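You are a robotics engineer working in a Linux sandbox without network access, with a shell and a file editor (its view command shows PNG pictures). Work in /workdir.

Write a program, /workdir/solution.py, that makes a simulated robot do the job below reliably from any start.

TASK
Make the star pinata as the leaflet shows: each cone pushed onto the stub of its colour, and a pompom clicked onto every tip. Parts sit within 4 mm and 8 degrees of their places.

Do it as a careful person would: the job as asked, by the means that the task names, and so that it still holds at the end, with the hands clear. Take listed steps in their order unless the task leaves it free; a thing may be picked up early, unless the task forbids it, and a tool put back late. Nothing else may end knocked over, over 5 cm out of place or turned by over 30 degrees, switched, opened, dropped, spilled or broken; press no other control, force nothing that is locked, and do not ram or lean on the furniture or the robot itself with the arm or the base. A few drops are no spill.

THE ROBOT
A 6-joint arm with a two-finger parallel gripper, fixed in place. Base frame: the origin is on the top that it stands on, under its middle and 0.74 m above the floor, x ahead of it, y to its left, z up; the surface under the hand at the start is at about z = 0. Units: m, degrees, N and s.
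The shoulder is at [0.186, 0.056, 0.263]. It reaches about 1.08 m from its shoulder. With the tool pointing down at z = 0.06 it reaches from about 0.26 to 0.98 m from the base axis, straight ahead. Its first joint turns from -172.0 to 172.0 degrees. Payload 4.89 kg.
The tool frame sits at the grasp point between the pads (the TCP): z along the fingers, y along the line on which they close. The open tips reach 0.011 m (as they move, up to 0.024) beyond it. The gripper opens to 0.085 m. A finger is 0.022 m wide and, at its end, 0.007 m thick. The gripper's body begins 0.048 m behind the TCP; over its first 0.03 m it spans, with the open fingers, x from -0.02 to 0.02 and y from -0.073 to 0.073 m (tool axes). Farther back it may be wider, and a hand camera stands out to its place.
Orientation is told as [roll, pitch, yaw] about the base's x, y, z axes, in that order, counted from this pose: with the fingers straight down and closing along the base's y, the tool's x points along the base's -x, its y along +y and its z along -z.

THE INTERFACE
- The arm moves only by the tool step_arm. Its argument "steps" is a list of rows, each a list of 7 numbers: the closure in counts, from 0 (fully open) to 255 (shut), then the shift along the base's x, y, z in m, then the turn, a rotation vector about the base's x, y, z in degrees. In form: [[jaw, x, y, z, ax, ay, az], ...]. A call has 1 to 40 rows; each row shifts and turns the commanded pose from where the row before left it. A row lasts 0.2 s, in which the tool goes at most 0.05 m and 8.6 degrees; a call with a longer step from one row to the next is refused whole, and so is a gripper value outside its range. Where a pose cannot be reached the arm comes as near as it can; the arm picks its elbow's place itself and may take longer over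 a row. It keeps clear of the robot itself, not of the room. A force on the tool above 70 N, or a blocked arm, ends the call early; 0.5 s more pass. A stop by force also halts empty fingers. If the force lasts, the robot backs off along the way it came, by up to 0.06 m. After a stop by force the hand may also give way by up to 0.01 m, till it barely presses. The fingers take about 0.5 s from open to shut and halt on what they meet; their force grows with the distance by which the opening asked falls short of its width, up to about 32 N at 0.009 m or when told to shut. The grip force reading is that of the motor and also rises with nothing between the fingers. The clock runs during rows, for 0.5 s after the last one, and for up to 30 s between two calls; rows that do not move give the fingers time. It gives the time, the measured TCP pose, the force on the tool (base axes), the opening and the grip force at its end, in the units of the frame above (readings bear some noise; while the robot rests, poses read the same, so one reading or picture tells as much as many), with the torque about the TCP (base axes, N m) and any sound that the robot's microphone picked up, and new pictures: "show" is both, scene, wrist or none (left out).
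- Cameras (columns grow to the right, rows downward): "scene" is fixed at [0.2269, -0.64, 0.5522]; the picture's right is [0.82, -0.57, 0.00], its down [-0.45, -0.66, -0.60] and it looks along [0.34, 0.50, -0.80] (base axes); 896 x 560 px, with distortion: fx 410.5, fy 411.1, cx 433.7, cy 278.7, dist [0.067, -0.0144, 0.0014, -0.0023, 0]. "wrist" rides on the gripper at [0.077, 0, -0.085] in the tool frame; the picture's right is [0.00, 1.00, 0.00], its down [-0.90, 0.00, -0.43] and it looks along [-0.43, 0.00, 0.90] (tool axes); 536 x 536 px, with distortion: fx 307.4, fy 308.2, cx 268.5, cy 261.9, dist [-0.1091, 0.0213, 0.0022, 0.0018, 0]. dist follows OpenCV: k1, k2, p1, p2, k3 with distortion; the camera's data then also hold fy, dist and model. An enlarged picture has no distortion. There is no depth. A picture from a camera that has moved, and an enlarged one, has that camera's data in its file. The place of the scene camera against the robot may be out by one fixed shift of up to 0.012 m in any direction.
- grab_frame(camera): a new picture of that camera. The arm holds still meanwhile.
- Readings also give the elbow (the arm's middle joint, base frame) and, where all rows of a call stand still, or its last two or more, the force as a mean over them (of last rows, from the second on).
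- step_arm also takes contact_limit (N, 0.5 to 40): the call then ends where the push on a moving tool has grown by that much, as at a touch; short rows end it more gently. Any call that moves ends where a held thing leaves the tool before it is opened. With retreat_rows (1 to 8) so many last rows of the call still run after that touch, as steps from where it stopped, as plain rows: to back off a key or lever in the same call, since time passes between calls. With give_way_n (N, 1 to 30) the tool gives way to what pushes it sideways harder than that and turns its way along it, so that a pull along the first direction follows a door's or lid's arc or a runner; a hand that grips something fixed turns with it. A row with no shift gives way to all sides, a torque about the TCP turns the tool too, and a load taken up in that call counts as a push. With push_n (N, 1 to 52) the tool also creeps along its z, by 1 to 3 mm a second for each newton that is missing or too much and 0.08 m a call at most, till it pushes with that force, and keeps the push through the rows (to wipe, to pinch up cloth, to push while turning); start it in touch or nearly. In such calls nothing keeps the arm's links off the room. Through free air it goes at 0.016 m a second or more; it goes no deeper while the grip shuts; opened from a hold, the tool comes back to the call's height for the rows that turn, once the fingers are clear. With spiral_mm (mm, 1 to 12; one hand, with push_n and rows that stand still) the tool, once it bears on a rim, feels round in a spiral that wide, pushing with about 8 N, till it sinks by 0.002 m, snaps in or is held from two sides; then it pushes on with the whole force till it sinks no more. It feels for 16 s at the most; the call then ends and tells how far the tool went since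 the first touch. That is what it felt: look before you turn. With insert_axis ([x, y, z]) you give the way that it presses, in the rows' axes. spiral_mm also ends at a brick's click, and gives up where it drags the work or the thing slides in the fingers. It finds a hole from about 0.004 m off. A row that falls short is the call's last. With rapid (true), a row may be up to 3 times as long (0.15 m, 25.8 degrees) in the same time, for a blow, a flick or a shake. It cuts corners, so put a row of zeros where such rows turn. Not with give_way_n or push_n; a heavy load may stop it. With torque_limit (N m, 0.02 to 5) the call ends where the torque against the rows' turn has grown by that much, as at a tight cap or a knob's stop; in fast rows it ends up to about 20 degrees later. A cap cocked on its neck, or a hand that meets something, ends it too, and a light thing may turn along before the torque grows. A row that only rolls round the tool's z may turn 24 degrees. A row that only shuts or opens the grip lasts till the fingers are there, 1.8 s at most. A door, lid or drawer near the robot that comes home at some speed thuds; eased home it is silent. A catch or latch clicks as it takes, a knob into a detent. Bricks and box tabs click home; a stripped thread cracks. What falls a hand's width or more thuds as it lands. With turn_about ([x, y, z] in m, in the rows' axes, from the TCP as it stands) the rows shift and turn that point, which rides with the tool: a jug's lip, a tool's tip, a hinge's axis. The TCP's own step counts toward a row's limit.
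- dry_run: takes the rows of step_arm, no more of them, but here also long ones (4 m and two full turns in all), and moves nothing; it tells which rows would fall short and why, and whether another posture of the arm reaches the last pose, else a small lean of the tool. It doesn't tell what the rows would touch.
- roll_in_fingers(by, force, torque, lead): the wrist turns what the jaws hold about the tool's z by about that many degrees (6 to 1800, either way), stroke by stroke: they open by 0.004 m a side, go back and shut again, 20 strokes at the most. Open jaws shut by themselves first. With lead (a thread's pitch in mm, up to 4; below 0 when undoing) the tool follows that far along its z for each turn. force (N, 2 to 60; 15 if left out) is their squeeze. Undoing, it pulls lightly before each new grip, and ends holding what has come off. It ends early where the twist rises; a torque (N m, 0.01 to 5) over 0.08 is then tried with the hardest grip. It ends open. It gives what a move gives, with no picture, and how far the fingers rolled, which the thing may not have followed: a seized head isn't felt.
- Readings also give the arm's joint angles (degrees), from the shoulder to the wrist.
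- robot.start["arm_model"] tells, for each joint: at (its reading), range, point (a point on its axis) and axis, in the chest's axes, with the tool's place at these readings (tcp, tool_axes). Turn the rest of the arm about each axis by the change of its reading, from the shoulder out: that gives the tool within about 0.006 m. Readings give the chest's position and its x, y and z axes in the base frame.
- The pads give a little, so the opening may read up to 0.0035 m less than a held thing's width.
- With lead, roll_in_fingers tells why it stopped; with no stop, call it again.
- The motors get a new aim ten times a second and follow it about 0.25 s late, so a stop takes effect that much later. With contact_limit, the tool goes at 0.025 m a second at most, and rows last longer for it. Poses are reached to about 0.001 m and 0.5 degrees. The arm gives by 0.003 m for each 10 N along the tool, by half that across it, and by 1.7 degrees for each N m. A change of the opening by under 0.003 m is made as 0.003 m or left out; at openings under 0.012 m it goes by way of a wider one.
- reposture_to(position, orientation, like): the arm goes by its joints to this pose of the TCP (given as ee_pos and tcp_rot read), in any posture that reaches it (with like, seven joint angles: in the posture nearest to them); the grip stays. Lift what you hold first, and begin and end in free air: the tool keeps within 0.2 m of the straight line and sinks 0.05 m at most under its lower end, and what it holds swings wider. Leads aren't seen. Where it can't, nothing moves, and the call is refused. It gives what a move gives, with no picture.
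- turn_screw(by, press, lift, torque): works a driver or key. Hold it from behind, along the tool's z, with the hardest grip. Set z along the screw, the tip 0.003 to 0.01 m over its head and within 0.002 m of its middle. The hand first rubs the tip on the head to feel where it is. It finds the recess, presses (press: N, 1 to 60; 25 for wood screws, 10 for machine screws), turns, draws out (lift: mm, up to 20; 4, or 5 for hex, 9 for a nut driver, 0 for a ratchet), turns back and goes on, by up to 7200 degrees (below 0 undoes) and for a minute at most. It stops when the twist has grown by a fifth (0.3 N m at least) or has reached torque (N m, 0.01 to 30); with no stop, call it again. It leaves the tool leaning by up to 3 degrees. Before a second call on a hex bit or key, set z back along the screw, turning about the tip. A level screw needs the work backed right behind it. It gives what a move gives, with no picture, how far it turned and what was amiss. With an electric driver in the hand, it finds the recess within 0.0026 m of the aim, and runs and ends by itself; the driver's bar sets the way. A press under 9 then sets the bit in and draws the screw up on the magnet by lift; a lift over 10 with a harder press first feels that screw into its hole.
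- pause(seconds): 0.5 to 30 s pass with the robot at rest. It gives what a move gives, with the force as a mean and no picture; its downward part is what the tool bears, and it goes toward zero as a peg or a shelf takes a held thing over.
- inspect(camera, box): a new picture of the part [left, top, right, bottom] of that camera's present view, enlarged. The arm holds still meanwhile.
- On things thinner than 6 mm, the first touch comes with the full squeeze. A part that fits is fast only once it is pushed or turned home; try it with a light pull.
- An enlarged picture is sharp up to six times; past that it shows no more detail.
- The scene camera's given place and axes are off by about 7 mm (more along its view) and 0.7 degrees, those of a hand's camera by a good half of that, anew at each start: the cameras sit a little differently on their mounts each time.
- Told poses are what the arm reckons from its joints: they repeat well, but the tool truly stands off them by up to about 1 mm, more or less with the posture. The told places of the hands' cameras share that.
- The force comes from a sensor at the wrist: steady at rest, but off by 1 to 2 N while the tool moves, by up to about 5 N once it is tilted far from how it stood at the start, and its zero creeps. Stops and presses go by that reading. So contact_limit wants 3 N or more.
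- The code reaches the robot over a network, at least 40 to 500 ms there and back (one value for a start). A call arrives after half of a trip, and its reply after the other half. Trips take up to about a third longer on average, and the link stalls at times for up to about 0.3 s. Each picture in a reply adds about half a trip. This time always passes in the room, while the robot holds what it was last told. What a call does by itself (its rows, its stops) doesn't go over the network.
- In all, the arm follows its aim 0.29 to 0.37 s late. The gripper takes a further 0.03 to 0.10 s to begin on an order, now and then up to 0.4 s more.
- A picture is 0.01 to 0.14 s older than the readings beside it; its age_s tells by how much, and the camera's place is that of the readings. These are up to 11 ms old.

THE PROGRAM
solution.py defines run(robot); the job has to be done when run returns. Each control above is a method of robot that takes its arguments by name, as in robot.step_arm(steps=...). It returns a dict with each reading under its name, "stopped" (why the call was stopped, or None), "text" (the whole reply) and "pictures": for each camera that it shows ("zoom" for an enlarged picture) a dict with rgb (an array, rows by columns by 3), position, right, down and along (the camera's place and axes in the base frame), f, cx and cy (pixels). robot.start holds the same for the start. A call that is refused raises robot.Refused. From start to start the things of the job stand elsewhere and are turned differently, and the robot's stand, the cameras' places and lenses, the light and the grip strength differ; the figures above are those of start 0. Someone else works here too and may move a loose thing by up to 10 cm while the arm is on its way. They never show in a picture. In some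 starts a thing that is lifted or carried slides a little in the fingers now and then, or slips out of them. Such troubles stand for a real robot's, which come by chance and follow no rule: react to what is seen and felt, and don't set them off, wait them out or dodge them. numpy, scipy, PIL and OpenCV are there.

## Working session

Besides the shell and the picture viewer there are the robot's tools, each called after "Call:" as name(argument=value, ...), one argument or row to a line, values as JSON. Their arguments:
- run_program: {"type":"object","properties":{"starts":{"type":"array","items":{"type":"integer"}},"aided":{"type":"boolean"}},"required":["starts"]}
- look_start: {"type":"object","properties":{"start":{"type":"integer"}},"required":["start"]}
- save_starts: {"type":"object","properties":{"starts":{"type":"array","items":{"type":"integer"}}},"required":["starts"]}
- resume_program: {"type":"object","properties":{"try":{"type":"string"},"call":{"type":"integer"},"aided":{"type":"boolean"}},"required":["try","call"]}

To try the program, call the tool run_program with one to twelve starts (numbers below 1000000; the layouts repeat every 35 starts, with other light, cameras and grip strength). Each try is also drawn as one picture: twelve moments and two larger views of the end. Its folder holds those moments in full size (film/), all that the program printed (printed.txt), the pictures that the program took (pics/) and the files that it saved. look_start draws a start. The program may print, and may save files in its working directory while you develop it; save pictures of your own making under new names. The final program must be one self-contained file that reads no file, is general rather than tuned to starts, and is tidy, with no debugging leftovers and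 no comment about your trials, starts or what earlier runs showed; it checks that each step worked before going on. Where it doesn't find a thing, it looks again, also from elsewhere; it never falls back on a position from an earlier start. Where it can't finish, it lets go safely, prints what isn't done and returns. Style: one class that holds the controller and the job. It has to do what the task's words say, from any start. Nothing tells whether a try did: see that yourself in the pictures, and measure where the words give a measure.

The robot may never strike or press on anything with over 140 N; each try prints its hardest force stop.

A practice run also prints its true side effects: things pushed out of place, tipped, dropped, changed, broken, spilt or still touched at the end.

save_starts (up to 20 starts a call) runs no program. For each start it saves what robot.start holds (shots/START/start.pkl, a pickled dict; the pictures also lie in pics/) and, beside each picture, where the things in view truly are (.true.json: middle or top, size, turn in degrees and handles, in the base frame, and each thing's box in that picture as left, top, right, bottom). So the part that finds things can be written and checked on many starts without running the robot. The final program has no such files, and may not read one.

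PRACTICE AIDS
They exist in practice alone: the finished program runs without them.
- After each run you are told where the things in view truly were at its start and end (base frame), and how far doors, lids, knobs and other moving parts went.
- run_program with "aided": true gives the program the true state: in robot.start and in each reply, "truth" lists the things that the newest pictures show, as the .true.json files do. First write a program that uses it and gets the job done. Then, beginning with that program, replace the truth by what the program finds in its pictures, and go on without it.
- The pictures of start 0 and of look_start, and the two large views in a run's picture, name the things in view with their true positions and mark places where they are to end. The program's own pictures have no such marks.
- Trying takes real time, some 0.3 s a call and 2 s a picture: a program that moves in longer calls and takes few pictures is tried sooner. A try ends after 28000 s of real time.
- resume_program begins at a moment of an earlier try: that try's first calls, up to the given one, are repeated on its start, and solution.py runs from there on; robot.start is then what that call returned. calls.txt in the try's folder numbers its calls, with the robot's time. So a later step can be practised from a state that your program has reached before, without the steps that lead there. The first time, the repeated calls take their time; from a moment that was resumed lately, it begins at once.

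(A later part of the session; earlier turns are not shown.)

```bash
cd /workdir && wc -l src/*.py && cp -r src src_ctx14a && cat src/a_head.py
```

```text
   312 src/a_head.py
   594 src/b_vision.py
   252 src/c_motion.py
   209 src/d_plan.py
   233 src/e_look.py
   457 src/f_job.py
    48 src/x_exp.py
     4 src/y_exp.py
   130 src/z_debug.py
  2239 total
"""Builds the star pinata in the order of its leaflet.

The wrist camera finds the ball, the leaflet and the parts by fitting models of them to its pictures. Each part is
measured in the fingers, and its stub or pin just before it goes on; then it is slid on by feel. A picture of the
ball after each step, and the sound of each click, tell what is done. What has gone wrong is done again.
"""
from collections import Counter
from contextlib import suppress
from types import SimpleNamespace as Record

import cv2
import numpy as np
from scipy.spatial import cKDTree
from scipy.spatial.transform import Rotation

UP = np.array([0.0, 0.0, 1.0])
SLANT = np.array([0.48, 0.6, 0.64])  # a direction along which no part ever points

# The robot (m, degrees).
TOOL_DOWN = np.diag([-1.0, 1.0, -1.0])
SHOULDER = np.array([0.06, 0.0, 0.263])
UPPER_ARM, FOREARM, WRIST_SIDE, WRIST_LINK, HAND_LENGTH = 0.425, 0.392, 0.134, 0.1, 0.242
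JOINT_MIN = np.array([-166.0, -60.0, 7.0, -62.0, 22.0, -171.0])
JOINT_MAX = np.array([166.0, 108.0, 160.0, 269.0, 158.0, 171.0])
FULL_OPENING = 0.0853
CAMERA_PLACE = np.array([0.077, 0.0, -0.085])
CAMERA_TILT = 25.5
PLATE_MIDDLE, PLATE_HALF = np.array([0.005, -0.045, 0.088]), np.array([0.155, 0.175, 0.013])
SHOULDER_SWEEP = 0.226  # how far the shoulder's housing reaches from the first joint's axis
POLE, POLE_HEAD = np.array([-0.09, -0.17]), 0.96  # the mast on the robot's stand, and the height of what it carries
UPPER_ARM_END, FOREARM_END, WRIST_END = 11, 18, 28  # how many of the arm's spheres reach up to these places
CUT_SHORT = ("out of reach", "now the measured one")  # words of a reply whose rows did not all run

# The kit (m, degrees). Distances on the ball count from its centre.
BALL_HEIGHT, BALL_RADIUS, STUB_RISE = 0.098, 0.056, 12.0
STUB_RADIUS, STUB_CHAMFER, SIDE_STUB_END, TOP_STUB_END = 0.016, 0.0025, 0.076, 0.085
COLLAR_RADIUS, COLLAR_TOP = 0.022, 0.056
STUB_BEARING = {"red": 0, "yellow": 60, "blue": 120, "orange": 180, "green": 240, "purple": 300}
STUBS = (*STUB_BEARING, "pink")
PART_COLOUR = {"rosette": "gold", "pompom": "white"}  # a cone has the colour of its stub
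CONE_SAG = 4.3
CONE_LENGTH, PIN_FOOT, POMPOM_LENGTH, ROSETTE_HEIGHT = 0.099, 0.088, 0.026, 0.009
LEAFLET_WIDTH, LEAFLET_HEIGHT, LEAFLET_LEAN, LEAFLET_DEPTH = 0.42, 0.297, 60.0, 0.19
LEAFLET_PLAY, LEAFLET_SWING = 0.024, 21.0  # how far it may be slid along and back, and turned, out of the arm's way
RESTING = {"cone": (CONE_LENGTH, 0.0205, 12.7), "pompom": (POMPOM_LENGTH, 0.012, 0.0),
           "rosette": (ROSETTE_HEIGHT, 0.027, 0.0)}  # length, radius, dip of the axis when lying
FLAP_RINGS = np.array([(0.0248, 0.0041), (0.0229, 0.0084), (0.017, 0.0114), (0.028, 0.0047), (0.028, 0.0093),
                       (0.023, 0.013), (0.019, 0.0143)])  # height and radius of the edges of a pompom's flaps
POMPOM_PROFILE = [(0.0, 0.0118), (0.007, 0.0136), (0.012, 0.0142), (0.018, 0.0142), (0.0225, 0.0127), (0.0265, 0.0093),
                  (0.028, 0.0045)]
FLAP_ROWS, POMPOM_DOME = (0.0, 0.0083, 0.0132, 0.0183), 0.0225  # where its rows of flaps end, and its dome begins
BLOB_AREA = {"cone": 0.0018, "pompom": 0.0005, "rosette": 0.0015}

# The leaflet's steps. Within a step the order is free.
STEPS = [[("cone", "purple"), ("cone", "green"), ("cone", "red")],
         [("cone", "orange"), ("cone", "blue"), ("cone", "yellow")],
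         [("rosette", "pink")], [("cone", "pink")], [("pompom", "pink")],
         [("pompom", "green"), ("pompom", "purple"), ("pompom", "red")],
         [("pompom", "yellow"), ("pompom", "blue"), ("pompom", "orange")]]
WHOLE, ARMS = {entry for step in STEPS for entry in step}, {("cone", stub) for stub in STUB_BEARING}

# For each kind: the opening on the way in, the opening asked (the cones crack in a hard grip), the part's width,
# how far the finger tips pass its axis, and the angles between fingers and axis, the best first. At a negative
# angle the camera is on the other side.
GRIPS = {"cone": Record(open=0.058, shut=0.037, width=0.041, bite=0.0105,
                        leans=(52, 59, 43, 34, 49, 72, 86, 102, 118, 134, -86, -102)),
         "pompom": Record(open=0.04, shut=0.019, width=0.0235, bite=0.006,
                          leans=(42, 52, 60, 31, 18, 75, 90, 120, 135)),
         "rosette": Record(open=0.072, shut=0.044, width=0.0536, bite=0.004, leans=(0, 12, 24)),
         "ball": Record(open=0.05, shut=0.0, width=0.032, bite=0.016, leans=(0, 15, 30))}
STEEPEST_LEAN = 65  # a grip beyond this only serves to move a part that has fallen over
SHALLOW_BITES = {("cone", 49): 0.004}  # a grip with the very tips, for the edge of the arm's reach

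# The ball slides before a side pompom clicks, so these are tapped home against its inertia with the back of the
# shut fingers. The arm lags: told to go out by the stroke and straight back, it turns round after the swing.
TAP_STROKE, TAP_SWING = 0.1, 0.072
HARDEST_PRESS = 46.0  # N, on the top pompom, which the table backs
TAP_DRIFT = 0.02  # how far the taps may carry the ball off
FINGER_BACKS = [Record(base=np.array([0, -s * 0.007, 0.014]), axis=np.array([0.0, s, 0.0])) for s in (1, -1)]
FINGER_TIPS = Record(base=np.array([0, 0, 0.024]), axis=-UP)
MOUNT_VIEWS = [(0.25, 0, 0, 80, 0), (0.5, 0, 0, 80, 0), (0.5, 0, 0, -80, 0), (0.25, 0, 0, -80, 0),
               (0.38, 0, 0, 0, 0.19), (0.38, 0, 0, 0, -0.19), (0.27, 120, 35, 0, 0), (0.27, -120, 35, 0, 0),
               (0.45, 180, 25, 0, 0)]  # distance, bearing, tilt and roll of the camera, and how far it aims to the side
ASTRIDE_OPENING = 0.04  # the fingers turn the star by a side cone without gripping it
TIGHT, ROOMY = 0.006, 0.014  # the clearance that the hand needs, and that beyond which more is no better
HELD_TRIES = 3  # after so many tries with one grip, the part is set down and taken anew
CLOSE_UP = (0.008, 0.004, 0.002, 0.0015)  # how far off an outline is sought in a close picture, round by round
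GONE_BELOW = {"cone": 0.3, "rosette": 0.75, "pompom": 0.2}  # share of a fitted part's outline that has its colour

# Ranges of hue, saturation and brightness once a picture is divided by the table's colour. The foil cones
# mirror the table, which in these terms pales them but keeps their hue.
TABLE_TINT = np.array([1.22, 1.0, 0.72])
COLOURS = {
    "purple": [((-122, -68), (0.24, 1), (0.1, 9))],
    "pink": [((-90, -62), (0.26, 0.54), (0.4, 9)), ((-102, -62), (0.26, 0.64), (1.6, 9)),
             ((-62, -10), (0.26, 0.8), (0.35, 9))],
    "red": [((-30, 12), (0.3, 1), (0.1, 9))],
    "orange": [((17, 35), (0.34, 1), (0.2, 9))],
    "yellow": [((37, 85), (0.32, 1), (0.2, 9)), ((42, 180), (0.12, 0.45), (1.15, 9))],
    "green": [((90, 163), (0.3, 1), (0.12, 1.3))],
    "blue": [((206, 234), (0.42, 1), (0.12, 9))],
    "white": [((192, 232), (0.16, 0.5), (0.15, 9))],
    "paper": [((192, 232), (0.14, 0.45), (0.45, 9))],
    "table": [((-125, 235), (0, 0.17), (0.35, 1.6))],
}
COLOURS["gold"] = COLOURS["yellow"] + [((180, 232), (0.12, 0.5), (1.4, 9))]  # the flat rosette may mirror the lamp
MIDDLE_HUE = {"purple": (-125, -74), "pink": (-70, -12), "red": (-8, 9)}


def unit(v):
    v = np.asarray(v, float)
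    return v / np.maximum(np.linalg.norm(v, axis=-1, keepdims=True), 1e-12)


def turn(axis, degrees):
    """Rotation matrices about the base axis 'x', 'y' or 'z'."""
    a = np.radians(np.asarray(degrees, float))
    i = "xyz".index(axis)
    j, k = (i + 1) % 3, (i + 2) % 3
    m = np.zeros(a.shape + (3, 3))
    m[..., i, i] = 1.0
    m[..., j, j] = m[..., k, k] = np.cos(a)
    m[..., k, j] = np.sin(a)
    m[..., j, k] = -np.sin(a)
    return m


def direction(bearing, rise=0.0):
    b, r = np.broadcast_arrays(np.radians(bearing), np.radians(rise))
    return np.stack([np.cos(b) * np.cos(r), np.sin(b) * np.cos(r), np.sin(r)], -1)


def bearing_of(v):
    return float(np.degrees(np.arctan2(v[1], v[0])))


def angle_between(a, b):
    return float(np.degrees(np.arccos(np.clip(unit(a) @ unit(b), -1.0, 1.0))))


def frame_along(z, x=None):
    """Axes (as columns) with the given z, and with x as near to the given one as can be."""
    z = unit(z)
    x = np.eye(3)[np.argmin(np.abs(z))] if x is None else np.asarray(x, float)
    x = unit(x - z * (x @ z))
    return np.column_stack([x, np.cross(z, x), z])


def level_frame(z):
    """Axes with the given z and a level x."""
    x = np.cross(UP, z)
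    return frame_along(z, x if np.linalg.norm(x) > 0.1 else (0, 1, 0))


def across(v, axis):
    """The part of a vector that is square to an axis."""
    return v - (v @ axis) * axis


def turn_by(vector):
    """The rotation matrix of a rotation vector in degrees."""
    return Rotation.from_rotvec(vector, degrees=True).as_matrix()


def turn_between(start, end):
    """The rotation vector, in degrees, that takes one set of axes to another."""
    return Rotation.from_matrix(end @ start.T).as_rotvec(degrees=True)


def arm_frames(q):
    """Side axis, elbow, wrist, wrist link, TCP and tool axes for joint angles (..., 6)."""
    q = np.asarray(q, float)
    side = direction(q[..., 0] + 90)
    elbow = SHOULDER + UPPER_ARM * direction(q[..., 0], 90 - q[..., 1])
    wrist = elbow + FOREARM * direction(q[..., 0], 90 - q[..., 1] - q[..., 2])
    pitch = q[..., 1] + q[..., 2] - q[..., 3]
    link = direction(q[..., 0], -pitch)
    axes = (turn("z", q[..., 0]) @ turn("y", pitch) @ turn("x", 90 - q[..., 4])
            @ turn("z", -q[..., 5]) @ TOOL_DOWN)
    tcp = wrist + WRIST_SIDE * side + WRIST_LINK * link + HAND_LENGTH * axes[..., 2]
    return side, elbow, wrist, link, tcp, axes


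def joint_angles(tcp, axes):
    """Elbow-up joint angles (..., 6) for tool poses; NaN where the arm cannot take them."""
    w = tcp - HAND_LENGTH * axes[..., 2] - SHOULDER
    with np.errstate(invalid="ignore"):
        out = np.sqrt(w[..., 0] ** 2 + w[..., 1] ** 2 - WRIST_SIDE ** 2)
        q1 = np.degrees(np.arctan2(w[..., 1], w[..., 0]) - np.arctan2(WRIST_SIDE, out))
        m = turn("z", -q1) @ axes @ TOOL_DOWN
        pitch = np.arctan2(m[..., 0, 2], m[..., 2, 2])
        q5 = 90 + np.degrees(np.arcsin(np.clip(m[..., 1, 2], -1, 1)))
        q6 = -np.degrees(np.arctan2(m[..., 1, 0], m[..., 1, 1]))
        f, z = out - WRIST_LINK * np.cos(pitch), w[..., 2] + WRIST_LINK * np.sin(pitch)
        q3 = np.arccos((f * f + z * z - UPPER_ARM ** 2 - FOREARM ** 2) / (2 * UPPER_ARM * FOREARM))
        q2 = np.arctan2(f, z) - np.arctan2(FOREARM * np.sin(q3), UPPER_ARM + FOREARM * np.cos(q3))
        q = np.stack([q1, *np.degrees([q2, q3, q2 + q3 - pitch]), q5, q6], -1)
        fine = ((q >= JOINT_MIN) & (q <= JOINT_MAX)).all(-1)
    return np.where(fine[..., None], q, np.nan)


def finger_reach(opening):
    """How far the finger tips stand beyond the TCP."""
    return np.sqrt(0.057 ** 2 - (opening / 2 - 0.006) ** 2) - 0.033


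def arm_spheres(q):
    """The middles (n, WRIST_END, 3) and the radii of spheres that cover the arm, for joint angles (n, 6)."""
    side, elbow, wrist, link, tcp, axes = arm_frames(q)
    arm = [(SHOULDER + 0.14 * side, 0.08), (elbow + 0.13 * side, 0.075), (elbow + 0.02 * side, 0.07)]
    arm += [(SHOULDER + 0.138 * side + t * (elbow - SHOULDER), 0.062) for t in np.linspace(0.2, 0.9, 8)]
    arm += [(elbow + 0.007 * side + t * (wrist - elbow), 0.05) for t in np.linspace(0.2, 0.9, 7)]
    arm += [(wrist + t * side, 0.049) for t in (-0.018, 0.02, 0.06)]
    arm += [(wrist + WRIST_SIDE * side + t * link, 0.048) for t in (-0.022, 0.01, 0.05)]
    arm += [(tcp - t * axes[..., 2], 0.047) for t in (0.264, 0.235, 0.2, 0.17)]
    return np.stack([middle for middle, _ in arm], 1), [radius for _, radius in arm]


def gaps_to_robot(points, radii):
    """How far the spheres of the arm and the hand keep from the robot's stand and from the links before them."""
    pole = np.linalg.norm(points[..., :2] - POLE, axis=-1)
    gaps = np.minimum(pole - 0.04, np.maximum(pole - 0.3, POLE_HEAD - points[..., 2]))
    outer = np.s_[:, FOREARM_END - 3:]
    far = points[outer]
    column = np.maximum(np.linalg.norm(far[..., :2] - SHOULDER[:2], axis=-1) - 0.087, far[..., 2] - 0.345)
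    pedestal = np.maximum(np.linalg.norm(far[..., :2], axis=-1) - 0.125, far[..., 2] - 0.08)
    plate = box_distance(far - PLATE_MIDDLE, PLATE_HALF)
    plate[:, 3] -= 0.035  # the housing of the first wrist joint juts out
    gaps[outer] = np.minimum.reduce([gaps[outer], plate, column, pedestal])
    for first, link, margin in ((FOREARM_END, np.s_[:UPPER_ARM_END], 0.007),
                                (WRIST_END, np.s_[UPPER_ARM_END:FOREARM_END], 0.0)):
        apart = np.linalg.norm(points[:, first:, None] - points[:, None, link], axis=-1) - radii[link] - margin
        gaps[:, first:] = np.minimum(gaps[:, first:], apart.min(-1))
    return gaps - radii


def hand_spheres(opening):
    """Spheres (x, y, z, radius) in the tool frame that cover the hand."""
    half, tip, k = opening / 2, finger_reach(opening), opening / FULL_OPENING
    spheres = [(0, 0, -0.14, 0.044), (0, 0, -0.115, 0.043), (0, 0, -0.067, 0.022),
               (-0.05, 0, -0.122, 0.019), (-0.05, 0, -0.099, 0.019),
               (0.088, 0, -0.097, 0.025), (0.058, 0, -0.118, 0.014)]
    for s in (-1, 1):
        knee = np.array([0, s * (0.055 + 0.012 * k), -0.064 - 0.019 * k, 0.014])
        heel = np.array([0, s * (half + 0.024), tip - 0.044, 0.014])
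        spheres += [(0, s * 0.024, -0.086, 0.025), knee, (2 * knee + heel) / 3, (knee + 2 * heel) / 3, heel]
        for x in (-1, 1):
            spheres += [(x * 0.01, s * (half + 0.008), tip - 0.046, 0.0105),
                        (x * 0.01, s * (half / 2 + 0.011), tip / 2 - 0.06, 0.011)]
            spheres += [(x * 0.005, s * (half + 0.006), tip - back, 0.0072) for back in (0.006, 0.017, 0.029)]
    return np.array(spheres, float)


def part_spheres(kind, base, axis):
    """Spheres (x, y, z, radius) that cover a loose part."""
    if kind == "rosette":
        ring = base + ROSETTE_HEIGHT / 2 * axis + 0.022 * direction(np.arange(0, 360, 30)) @ frame_along(axis).T
        return np.column_stack([ring, np.full(len(ring), 0.007)])
    chain = {"cone": [(0.016, 0.0225), (0.034, 0.018), (0.05, 0.0145), (0.064, 0.0115), (0.076, 0.009),
                      (0.086, 0.0065), (0.095, 0.005)],
             "pompom": [(0.013, 0.0145)]}[kind]
    return np.array([[*(base + h * axis), r] for h, r in chain])


def holding(kind, lean):
    """How a part lies in the tool frame when the fingers lean by so much from its axis and stop short of its base."""
    grip, axis = GRIPS[kind], direction(0, lean - 90)
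    bite = SHALLOW_BITES.get((kind, lean), grip.bite)
    height = 0.009 if kind == "pompom" and lean > 90 else 0.002 + bite * abs(axis[2]) + 0.011 * abs(axis[0])
    return Record(kind=kind, lean=lean, axis=axis, base=(finger_reach(grip.width) - bite) * UP - height * axis)


def grips_for(kind):
    return [holding(kind, lean) for lean in GRIPS[kind].leans]


def poses_for(held, base, axis):
    """Tool poses all round an axis that bring something in the tool frame to a place."""
    axes = level_frame(axis) @ turn("z", np.arange(0, 360, 10)) @ level_frame(held.axis).T
    return base - axes @ held.base, axes


def in_sight(points, radius, spheres):
    """Which balls round points of the tool frame the wrist camera sees past the spheres."""
    lines, middles = points - CAMERA_PLACE, spheres[:, :3] - CAMERA_PLACE
    lengths = np.linalg.norm(lines, axis=1, keepdims=True)
    ahead = np.clip(unit(lines) @ middles.T, 0, lengths)
    gaps = np.linalg.norm(middles - ahead[..., None] * unit(lines)[:, None], axis=-1) - spheres[:, 3]
    free = (gaps > radius * ahead / lengths) | (ahead < 0.015)
    local = lines @ turn("y", -CAMERA_TILT)
    return free.all(1) & (np.abs(local[:, :2]).max(1) + radius < 0.8 * local[:, 2])


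def joined(ways):
    return Record(**{key: np.concatenate([vars(some)[key] for some in ways]) for key in ("tcp", "axes", "gaps")})


def most_room(options):
    """The most clearance that any of some sets of ways offers, up to what is roomy."""
    room = -1.0
    for ways in options:
        room = max(room, ways.gaps.max())
        if room >= ROOMY:
            return ROOMY
    return room


def box_distance(points, half):
    d = np.abs(points) - half
    return np.linalg.norm(np.maximum(d, 0), axis=-1) + np.minimum(d.max(-1), 0)
```

```bash
cd /workdir && cat src/f_job.py
```

```text
    # ------------------------------------------------------------------ handling

    def held_piece(self):
        tcp, axes = self.tcp, self.axes
        return piece(self.held.kind, self.held.colour, tcp + axes @ self.held.base,
                     frame_along(axes @ self.held.axis, SLANT))

    def look_again(self, part):
        """A loose part as fresh pictures from above show it."""
        length, radius, _ = RESTING[part.kind]
        self.look_down_on(part.base + 0.35 * length * part.axis, 0.36, radius)
        self.take_stock(self.picture())
        for other in self.loose:
            if (other.kind, other.colour) == (part.kind, part.colour) and np.linalg.norm(other.spot - part.spot) < 0.03:
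                if other.kind == "pompom":
                    vars(other).update(vars(examine(self.picture(other.base, 0.03), other, self.surroundings())))
                return other
        self.lost = part.base
        raise Setback(f"the {part.kind} is not where it was")

    def pick(self, part, held, stub=None):
        """Takes a loose part off the table, for a stub or only to move it."""
        grip, (length, radius, _) = GRIPS[part.kind], RESTING[part.kind]
        tcp, axes = self.best_way(self.ways_to_pick(held, part, self.obstacles(part)))
        self.opening = grip.open
        self.travel(tcp - 0.06 * axes[:, 2], axes)
        view = self.picture(part.base + 0.4 * length * part.axis, max(0.6 * length, radius) + 0.015)
        seen, share = refit([view], part, self.surroundings(), CLOSE_UP)
        others = [other for other in self.loose if other is not part]
        if share < 0.45 or np.linalg.norm(seen.spot - part.spot) > 0.012 or angle_between(seen.axis, part.axis) > 12:
            self.loose, self.lost = others, part.base
            raise Setback(f"the {part.kind} is not where it was")
        twist = turn("z", seen.bearing - part.bearing if part.posture == "lying" else 0.0)
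        tcp, axes = seen.base + twist @ (tcp - part.base), twist @ axes
        self.glide(tcp - 0.06 * axes[:, 2], axes)
        zero = self.rest()
        try:
            self.settle(tcp, axes)
            if np.linalg.norm(self.rest() - zero) > 2.5 + 0.5 * self.setbacks:
                raise Setback("a finger has come down on something")
            self.set_fingers(grip.shut)
            if not self.fingers_hold(part.kind):
                raise Setback(f"the fingers have missed the {part.kind}")
        except Setback:
            self.let_go(grip.open)
            raise
        self.loose = others
        self.held = Record(kind=part.kind, colour=part.colour, lean=held.lean, stub=stub, tries=0,
                           axis=unit(self.axes.T @ seen.axis * (1, 0, 1)),
                           base=self.axes.T @ (seen.base - self.tcp) * (1, 0, 1))
        self.glide(self.aim[0] + 0.02 * UP)

    def let_go(self, opening):
        """Opens the fingers and draws them back."""
        self.held = None
        self.set_fingers(opening)
        self.glide(self.aim[0] - 0.04 * self.aim[1][:, 2], pace=0.008)

    def measure_held(self):
        """Sees how the part lies in the fingers."""
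        held, (length, radius, _) = self.held, RESTING[self.held.kind]
        solid = self.held_piece()
        view = self.picture(solid.origin + 0.5 * length * solid.axes[:, 2], max(0.35 * length, radius) + 0.008)
        view.blind = view.hand
        if held.kind == "pompom":
            solid, clearness = centre_pompom(view, solid, 0.005)
            seen = clearness > 0.13
        else:
            known, pivot = solid, solid.origin + min(0.014, length / 2) * solid.axes[:, 2]
            solid, share = fit_piece([view], known, pivot, [], (0.003, 0.0005, 6.0 if held.kind == "cone" else 0.3),
                                     (0.005, 0.0025, 0.0012))
            if held.kind == "cone" and share < 0.8:  # before a ground of its own colour, only trim what is known
                solid, _ = fit_piece([view], known, pivot, [], (0.001, 0.0005, 0.5), (0.0015, 0.0012))
            seen = share > 0.35
        if not seen:
            held.tries = HELD_TRIES
            raise Setback(f"the {held.kind} does not lie in the fingers as it should")
        held.base, held.axis = self.axes.T @ (solid.origin - self.tcp), self.axes.T @ solid.axes[:, 2]

    def free_spots(self, near, room):
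        """Points of the table that have room round them, the nearest to a point first."""
        spots = near * (1, 1, 0) + np.pad(np.mgrid[-0.3:0.31:0.02, -0.3:0.31:0.02].reshape(2, -1).T, ((0, 0), (0, 1)))
        spots = spots[(self.inland(spots) > room - 0.008) & (leaflet_distance(self.leaflet, spots) > room)]
        return spots[np.argsort(np.linalg.norm(spots - near * (1, 1, 0), axis=1))]

    def set_down(self, suits=lambda part: True):
        """Stands the held part on a near spot that suits, clear of the star and easy to pick from."""
        held, obstacles, spots = self.held, self.obstacles(), self.free_spots(self.tcp, 0.04)[::2]
        star = kit_spheres(self.ball, WHOLE, self.loose)
        gaps = (np.linalg.norm(spots[:, None, :2] - star[:, :2], axis=-1) - star[:, 3]).min(1)
        strain = np.maximum(np.abs(np.linalg.norm((spots - SHOULDER)[:, :2], axis=1) - 0.57) - 0.2, 0)
        costs = np.linalg.norm(spots - self.tcp, axis=1) + 2 * strain - 3 * np.minimum(gaps, 0.09)
        upright = abs(held.lean) < STEEPEST_LEAN
        poses, room = ([("upright", 0)], ROOMY) if upright else ([("lying", b) for b in range(0, 360, 60)], 0.008)
        for part in (resting(held.kind, held.colour, spot, *pose)
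                     for spot in spots[gaps > 0.04][np.argsort(costs[gaps > 0.04])] for pose in poses):
            ways = self.ways_to_pick(held, part, obstacles)
            if (ways.gaps.max() > 0.008 and suits(part) and most_room(
                    self.ways_to_pick(grip, part, star) for grip in grips_for(held.kind)[:3]) >= room):
                break
        else:
            raise Setback(f"there is no spot to set the {held.kind} down")
        tcp, axes = self.best_way(ways)
        self.travel(tcp + 0.03 * UP, axes)
        self.glide(tcp - 0.001 * UP, axes, pace=0.002, contact_limit=4.0)
        self.let_go(GRIPS[held.kind].open)
        part.score, part.range = 0.0, 1.0
        self.loose.append(part)

    def sight_poses(self, tcp, axes, seat):
        """Two places near the pose of fitting from which the camera sees a seat from either side.

        After setbacks they vary, as the seat may have stood before a ground of its own colour."""
        out, side, bearing = (grid.reshape(-1, 1) for grid in np.meshgrid(
            (0.02, 0.04, 0.06, 0.09), (0.04, 0.06, 0.08, 0.1), np.arange(0, 360, 20)))
        places = tcp + out * seat.axis + side * direction(bearing[:, 0]) @ level_frame(seat.axis).T
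        spheres = np.vstack([hand_spheres(self.reading["gripper_width"]), self.load()])
        fine = np.all([in_sight((seat.end - depth * seat.axis - places) @ axes, seat.radius, spheres)
                       for depth in (0.0, 0.015)], 0)
        q = joint_angles(places, np.broadcast_to(axes, (len(places), 3, 3)))
        fine[fine] = self.clearance(q[fine], self.opening, self.obstacles(), self.load()) > 0.008
        places = places[fine]
        lines = places + axes @ CAMERA_PLACE - seat.end
        slant = np.degrees(np.arccos(unit(lines) @ seat.axis))
        single = (np.minimum(slant, 28) - 100 * np.linalg.norm(lines, axis=1)
                  + self.random.normal(0, 2 * min(self.setbacks, 3), len(places)))
        apart = np.degrees(np.arccos(np.clip(unit(lines) @ unit(lines).T, -1, 1)))
        if not len(places) or apart.max() < 15:
            raise Setback("the camera cannot get a view")
        pair = np.argmax(np.where(apart >= 15, np.minimum(apart, 50) + single + single[:, None], -np.inf))
        return sorted(places[list(divmod(pair, len(places)))], key=lambda place: np.linalg.norm(place - self.tcp))

    def measure_seat(self, stub, tcp, axes):
        """The end and the axis of the stub or pin that the held part goes onto, seen with the hand turned as it
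        will be then, so that the camera's errors are the same for both."""
        seat, views = seat_of(self.ball, self.held.kind, stub), []
        for place in self.sight_poses(tcp, axes, seat):
            self.travel(place, axes)
            views.append(self.picture(seat.end - 0.01 * seat.axis, 0.036))
        others = [solid for solid in ball_pieces(self.ball, self.fitted) if solid.colour != stub]
        spread = (0.004, 0.003, 3.0 if self.held.kind == "pompom" else 0.7)
        solid, share = fit_piece(views, seat.piece, seat.end, plain(others), spread, (0.007, 0.004, 0.002, 0.001))
        seat.axis = solid.axes[:, 2]
        seat.end, expected = solid.origin + seat.length * seat.axis, seat.end
        if share < 0.5 or np.linalg.norm(seat.end - expected) > 0.012:
            raise Setback("the ball is not where it was")
        return seat

    def slide(self, seat, line, goal, zero, limit, patience):
        """Slides the held part to a depth on its seat, along a line through a point, and gives way where it rubs.

        Where the force passes the limit (N) it eases off, as often as its patience lasts, and from then on it
        twists the part to and fro. Returns how deep the part is, and whether it was felt to stop there."""
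        base, axes = self.tcp + self.axes @ self.held.base, self.aim[1]
        depth, push, twist, drag = (seat.end - base) @ seat.axis, 0.0, 0.0, []
        onward = -seat.axis * np.sign(goal - depth)
        while (seat.end - goal * seat.axis - base) @ onward > 0 and patience > 0 and "snap" not in self.sounds:
            stride = -0.0004 if push > limit else 0.001 if depth < 0.004 or push > 1 else 0.0018
            twist = -twist or 3.0 * (push > limit and self.held.kind != "pompom")
            turned = turn_by(twist * seat.axis) @ axes
            shift = 0.6 * across(line - base, seat.axis) + stride * onward + (self.aim[1] - turned) @ self.held.base
            if not self.send([np.append(shift, turn_between(self.aim[1], turned))] + 3 * [np.zeros(6)]):
                break
            base, force = self.tcp + self.axes @ self.held.base, np.array(self.reading["wrist_force"]) - zero
            depth, push, rub = (seat.end - base) @ seat.axis, -force @ onward, across(force, seat.axis)
            line = line + unit(rub) * np.clip(0.0004 * (np.linalg.norm(rub) - 0.5), 0.0, 0.0007)
            if push > limit:
                patience = 0 if goal > depth > seat.depth - 0.002 else patience - 1
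            if self.held.kind == "pompom" and -0.0015 < depth < min(goal, 0.006):
                drag.append(push)  # on its pin a pompom runs free; beside it, it shoves the ball along
                patience = 0 if len(drag) >= 5 and np.mean(drag) > 1.1 else patience
        return depth, patience == 0 or "snap" in self.sounds

    def push_on(self, seat, axes, limit):
        """Pushes the held part home, or draws it off again. Returns whether it stays on its seat."""
        pompom, least, offsets = self.held.kind == "pompom", seat.depth - 0.004, [np.zeros(3)]
        if pompom:
            offsets += list(0.0013 * direction(np.arange(3) * 120 + 60 * self.held.tries) @ level_frame(seat.axis).T)
        for offset in offsets:
            self.settle(seat.end + offset + 0.003 * seat.axis - axes @ self.held.base, axes)
            zero = self.rest()
            depth, stopped = self.slide(seat, seat.end + offset, seat.depth + 0.005, zero, limit, 2 if pompom else 7)
            if stopped and depth > least:
                return True
            if self.slide(seat, self.tcp + self.axes @ self.held.base, -0.003, zero, limit, 7)[1]:
                return True
            if not stopped or depth > seat.depth - 0.005:
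                break
            least = max(least, depth + 0.006)
        return False

    def fit(self):
        """Puts the held part on the ball. One that leaves the fingers at its seat is on until a picture says no."""
        held, stub = self.held, self.held.stub
        held.tries += 1
        self.measure_held()
        tcp, axes = self.best_way(self.ways_to_fit(held, stub, self.ball, self.obstacles(stub)))
        seat = self.measure_seat(stub, tcp, axes)
        self.measure_held()
        if angle_between(axes @ held.axis, seat.axis) > 5:
            raise Setback(f"the {held.kind} has turned in the fingers")
        before = seat.end + 0.025 * seat.axis - axes @ held.base
        self.travel(before, axes)
        self.sounds, stays = "", False
        try:
            stays = self.push_on(seat, axes, 4.0 if stub == "pink" else 2.2)
        finally:
            if stays or not self.held:
                self.placed.add((held.kind, stub))
                self.fitted.add((held.kind, stub))
                if held.kind == "pompom":
                    self.clicked = self.clicked | {stub} if "snap" in self.sounds else self.clicked - {stub}
                self.let_go(GRIPS[held.kind].open)
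        if not stays:
            self.glide(before, axes)
            raise Setback(f"the {held.kind} does not go on")

    def press_top(self):
        """Presses on the top pompom with the shut fingers until it clicks."""
        tcp, axes = self.best_way(self.ways_to_click("pink", self.ball, self.obstacles("pink")), TIGHT / 2)
        self.opening, self.sounds = 0.0, ""
        self.travel(tcp + 0.03 * UP, axes)
        self.settle(tcp + 0.012 * UP, axes)
        zero = self.rest()
        for _ in range(32):
            self.glide(self.aim[0] - 0.001 * UP)
            if (self.rest() - zero) @ UP > HARDEST_PRESS or "snap" in self.sounds:
                break
        self.glide(tcp + 0.03 * UP, axes)

    def tap(self, stub):
        """Gives a side pompom a short blow along its pin."""
        axis = star_part(self.ball, "pompom", stub).axis
        tcp, axes = self.best_way(self.ways_to_click(stub, self.ball, self.obstacles(stub)), TIGHT / 2)
        self.opening, self.sounds, start = 0.0, "", tcp + (TAP_SWING - self.overshoot) * axis
        self.travel(start, axes)
        self.settle(start, axes)
        self.send([np.append(way * TAP_STROKE * axis, np.zeros(3)) for way in (-1, 1, 0)], rapid=True)

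    def click(self, stub):
        """Clicks home a pompom that sits on its pin."""
        if stub == "pink":
            self.press_top()
        else:
            self.tap(stub)
        if "snap" not in self.sounds:
            self.overshoot = min(self.overshoot + 0.003, 0.022)
            raise Setback("the pompom has not clicked")
        self.clicked.add(stub)

    def shift_ball(self, goal, ways):
        """Takes the ball to a goal: just off the table by its top stub if that is bare, else by pushing a side cone."""
        ball, gripped = self.ball, self.top_is_bare()
        tcp, axes = self.best_way(ways, TIGHT / 2)
        self.opening = opening = GRIPS["ball"].open if gripped else ASTRIDE_OPENING
        self.travel(tcp - 0.06 * axes[:, 2], axes)
        seen, share = refit_ball([self.picture(tcp, 0.07)], ball, self.fitted, [], (0.006, 0.003))
        if share < 0.4 or np.linalg.norm(seen.centre - ball.centre) > 0.006:
            raise Setback("the ball is not where it was")
        poses = [carried(tcp + gripped * 0.005 * UP, axes, ball, place) for place in places_between(ball, goal)]
        try:
            self.settle(tcp, axes)
            if gripped:
                self.set_fingers(GRIPS["ball"].shut)
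            if not ((self.fingers_hold("ball") or not gripped) and self.glide(*poses[0], pace=0.002)
                    and self.send(self.rows_through(poses, 0.006, 6.0 if gripped else 2.0))):
                raise Setback("the ball did not come along")
            self.glide(*carried(tcp, axes, ball, goal), pace=0.0015)
            self.ball = goal
        finally:
            self.let_go(opening)

    def move_ball(self, goals, room_at, least):
        """Takes the ball to the best of some goals, or first a part out of its way. Returns whether it did either."""
        def in_the_way(part):
            return self.barring(goal, [part]) or (self.room_to_pick(part, kit_spheres(goal, self.fitted, []))
                                                  < TIGHT <= self.room_to_pick(part, self.obstacles(part)))

        goal, ways = self.best_place(goals, room_at, least) or (None, None)
        part = goal and next(filter(in_the_way, self.loose), None)
        if part:
            return self.relocate(part, lambda moved: not in_the_way(moved))
        if goal:
            self.shift_ball(goal, ways)
        return bool(goal)

    def make_room(self):
        """Moves or turns the ball if the hand lacks room round it. Returns whether anything was moved.

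        As long as the top stub is bare, the ball goes to a place that serves for all the rest, if there is one."""
        room = self.room_ahead(self.ball) if self.top_is_bare() else ROOMY
        if room < 1.5 * TIGHT and self.move_ball(self.other_spots(), self.room_ahead, max(room + 0.003, TIGHT)):
            return True
        return self.room_now(self.ball) < TIGHT and self.move_ball(self.other_bearings(), self.room_now, TIGHT + 0.002)

    def relocate(self, part, suits=lambda part: True):
        """Takes a loose part to a better spot, if the hand can get at it. Returns whether it did."""
        if self.room_to_pick(stood_up(part), self.obstacles(part)) < TIGHT:
            return False
        part = stood_up(self.look_again(part))
        self.pick(part, max(grips_for(part.kind),
                            key=lambda held: most_room([self.ways_to_pick(held, part, self.obstacles(part))])))
        self.set_down(suits)
        return True

    def free(self, part):
        """Takes a part to a better spot, or else moves what bars the way to it. Returns whether anything was moved."""
        def room_beside(ball, _=None):
            return self.room_to_pick(part, kit_spheres(ball, self.fitted, []))

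        stood_up(part)
        twist = room_beside(None) < 1.5 * TIGHT and self.swing_for(part)
        if twist:
            self.swing_leaflet(self.leaflet, twist)
            return True
        if self.relocate(part):
            return True
        gaps = np.minimum(self.pick_gaps(part, []), ROOMY)
        if gaps.max() >= TIGHT:
            others = [other for other in self.loose if other is not part]
            bars = np.array([self.pick_gaps(part, [other]) < gaps for other in others]).reshape(-1, len(gaps))
            way = np.argmin(np.where(gaps >= TIGHT, bars.sum(0) - 100 * gaps, np.inf))
            return any(self.relocate(other, lambda moved: self.pick_gaps(part, [moved])[way] > gaps[way])
                       for other, barred in zip(others, bars) if barred[way])
        goals = self.other_spots() if self.top_is_bare() else self.other_bearings()
        return room_beside(None) > TIGHT and self.move_ball(goals, room_beside, TIGHT + 0.002)

    def clear_way(self, step):
        """Sees to it that each loose part can be picked when it is due. Returns whether anything was moved."""
        awkward = [part for part in self.loose if 1.5 * TIGHT > self.room_to_pick(
            part, kit_spheres(self.ball, WHOLE if part.kind == "pompom" else ARMS | self.fitted, []))]
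        if all(self.room_to_pick(part, self.obstacles(part)) < TIGHT for part in self.due(step)):
            awkward += self.due(step)
        return any(self.free(part) for part in awkward)

    # ------------------------------------------------------------------ the job

    def check_star(self, view):
        """Strikes off the parts that a picture shows not to be on the ball, and takes back those it shows there.

        A fallen cone may lie under its stub and fill much of its outline, but not to the edges."""
        entries = sorted(self.placed)
        pieces = [part_piece(star_part(self.ball, *entry)) for entry in entries]
        edges = {index: np.isfinite(offsets).mean() for index, _, _, offsets, _ in match_outlines(view, pieces, 0.003)}
        covered = {("rosette", "pink"), ("cone", "pink")} if ("cone", "pink") in self.fitted else set()
        for index, ((kind, stub), solid) in enumerate(zip(entries, pieces)):
            nearer = [other for other in pieces if distance_to(view, other) < distance_to(view, solid)]
            hidden = sum((silhouette(view, other) for other in nearer), view.blind.astype(np.uint8)) > 0
            body = silhouette(view, solid) > 0
            shown = body & ~hidden
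            if (kind, stub) not in covered and shown.sum() > 0.3 * body.sum() > 0:
                filled = view.masks[solid.colour][shown].mean()
                if filled < GONE_BELOW[kind] or (kind == "cone" and filled + edges.get(index, 1.0) < 0.9):
                    self.fitted.discard((kind, stub))
                elif filled + edges.get(index, 0.0) > 1.3:
                    self.fitted.add((kind, stub))

    def stands_proud(self, view, stub):
        """Whether a picture from above shows that a side cone with its pompom has crept out on its stub."""
        pompom, cone = (part_piece(star_part(self.ball, kind, stub)) for kind in ("pompom", "cone"))
        seen, share = fit_piece([view], pompom, pompom.origin, plain([cone]), (0.003, 0.006, 0.1),
                                (0.008, 0.004, 0.002, 0.0015))
        shift, ray = seen.origin - pompom.origin, pompom.origin - view.eye
        return share > 0.5 and (shift - ray * shift[2] / ray[2]) @ pompom.axes[:, 2] > 0.0025

    def reseat(self, view):
        """Taps home a side cone that has crept out on its stub. Returns whether there was one to tap."""
        proud = [stub for stub in STUB_BEARING if self.stands_proud(view, stub)]
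        for stub in proud:
            if self.reseated[stub] < 2:
                self.tap(stub)
                self.reseated[stub] += 1
                return True
        if proud:
            print("Not done: these cones do not sit fully home:", ", ".join(proud))
        return False

    def fetch(self, step):
        """Picks up a part of a step and fits it, or sets it down where it can be gripped the way its stub needs.

        If none seems to be within reach, the one that was seen from farthest off may have been misjudged."""
        choice = self.choose(step)
        part = choice[1] if choice else max(self.due(step), key=lambda part: part.range, default=None)
        choice = part and self.choose(step, self.look_again(part))
        if not choice:
            raise Setback(f"no {step[0][0]} can be reached")
        stub, part, held = choice
        self.pick(part, held, stub)
        if self.ways_to_fit(self.held, stub, self.ball, self.obstacles(stub)).gaps.max() >= TIGHT:
            self.fit()
            return
        grips = [grip for grip in grips_for(part.kind)[:5]
                 if self.ways_to_fit(grip, stub, self.ball, self.obstacles(stub)).gaps.max() > TIGHT]
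        self.set_down(lambda moved: not grips or moved.posture == "lying"
                      or most_room(self.ways_to_pick(grip, moved, self.obstacles()) for grip in grips) > 0.008)

    def advance(self):
        """Does the next thing that is to be done. Returns whether there was any."""
        if not self.leaflet:
            self.find_room()
        if not self.calibrated:
            self.calibrate()
        if self.held and self.held.tries >= HELD_TRIES:
            self.set_down()
        view = self.look_at_ball()
        self.check_star(view)
        if not self.steps_left():
            return self.reseat(view)
        step = self.steps_left()[0]
        if self.held and (self.held.kind, self.held.stub) in set(step) - self.fitted:
            self.fit()
        elif self.held:
            self.set_down()
        elif step[0] in self.fitted:
            if not self.make_room():
                self.click(step[0][1])
        else:
            if self.missing() or self.setbacks > 2:
                self.survey(lambda _: not self.missing(), 0.42, self.lost)
            if not (self.clear_way(step) or self.make_room()):
                self.fetch(step)
        return True

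    def put_away(self):
        """Leaves what the fingers hold on the table."""
        middle = np.append(np.mean(self.ground, 0), 0.0)
        self.look_down_on(middle, 0.5)
        try:
            self.set_down()
        except Setback:
            spots = self.free_spots(middle, 0.06)
            spot = spots[np.argmax(np.linalg.norm(spots - self.ball.centre, axis=1) > 0.25)]
            self.travel(spot + 0.15 * UP, self.axes)
            self.glide(spot, pace=0.004, contact_limit=4.0)
            self.let_go(FULL_OPENING)

    def make(self):
        """Works through the leaflet, trying again after setbacks as long as there is progress."""
        most, rounds, reason = 0, 0, "it took too many tries"
        while self.setbacks < 12 and rounds < 25:
            try:
                if not self.advance():
                    return
            except (Setback, self.robot.Refused) as setback:
                self.setbacks, reason = self.setbacks + 1, setback
            rounds += 1
            if len(self.fitted) + len(self.clicked) > most:
                most, rounds, self.setbacks = len(self.fitted) + len(self.clicked), 0, 0
        with suppress(Setback, self.robot.Refused):
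            if self.held:
                self.put_away()
        undone = [f"{kind} on {stub}" for step in STEPS for kind, stub in step if not self.done(kind, stub)]
        print(f"Not finished, as {reason}. Not done: {', '.join(undone) or 'the last check'}.")


def run(robot):
    Pinata(robot).make()
```

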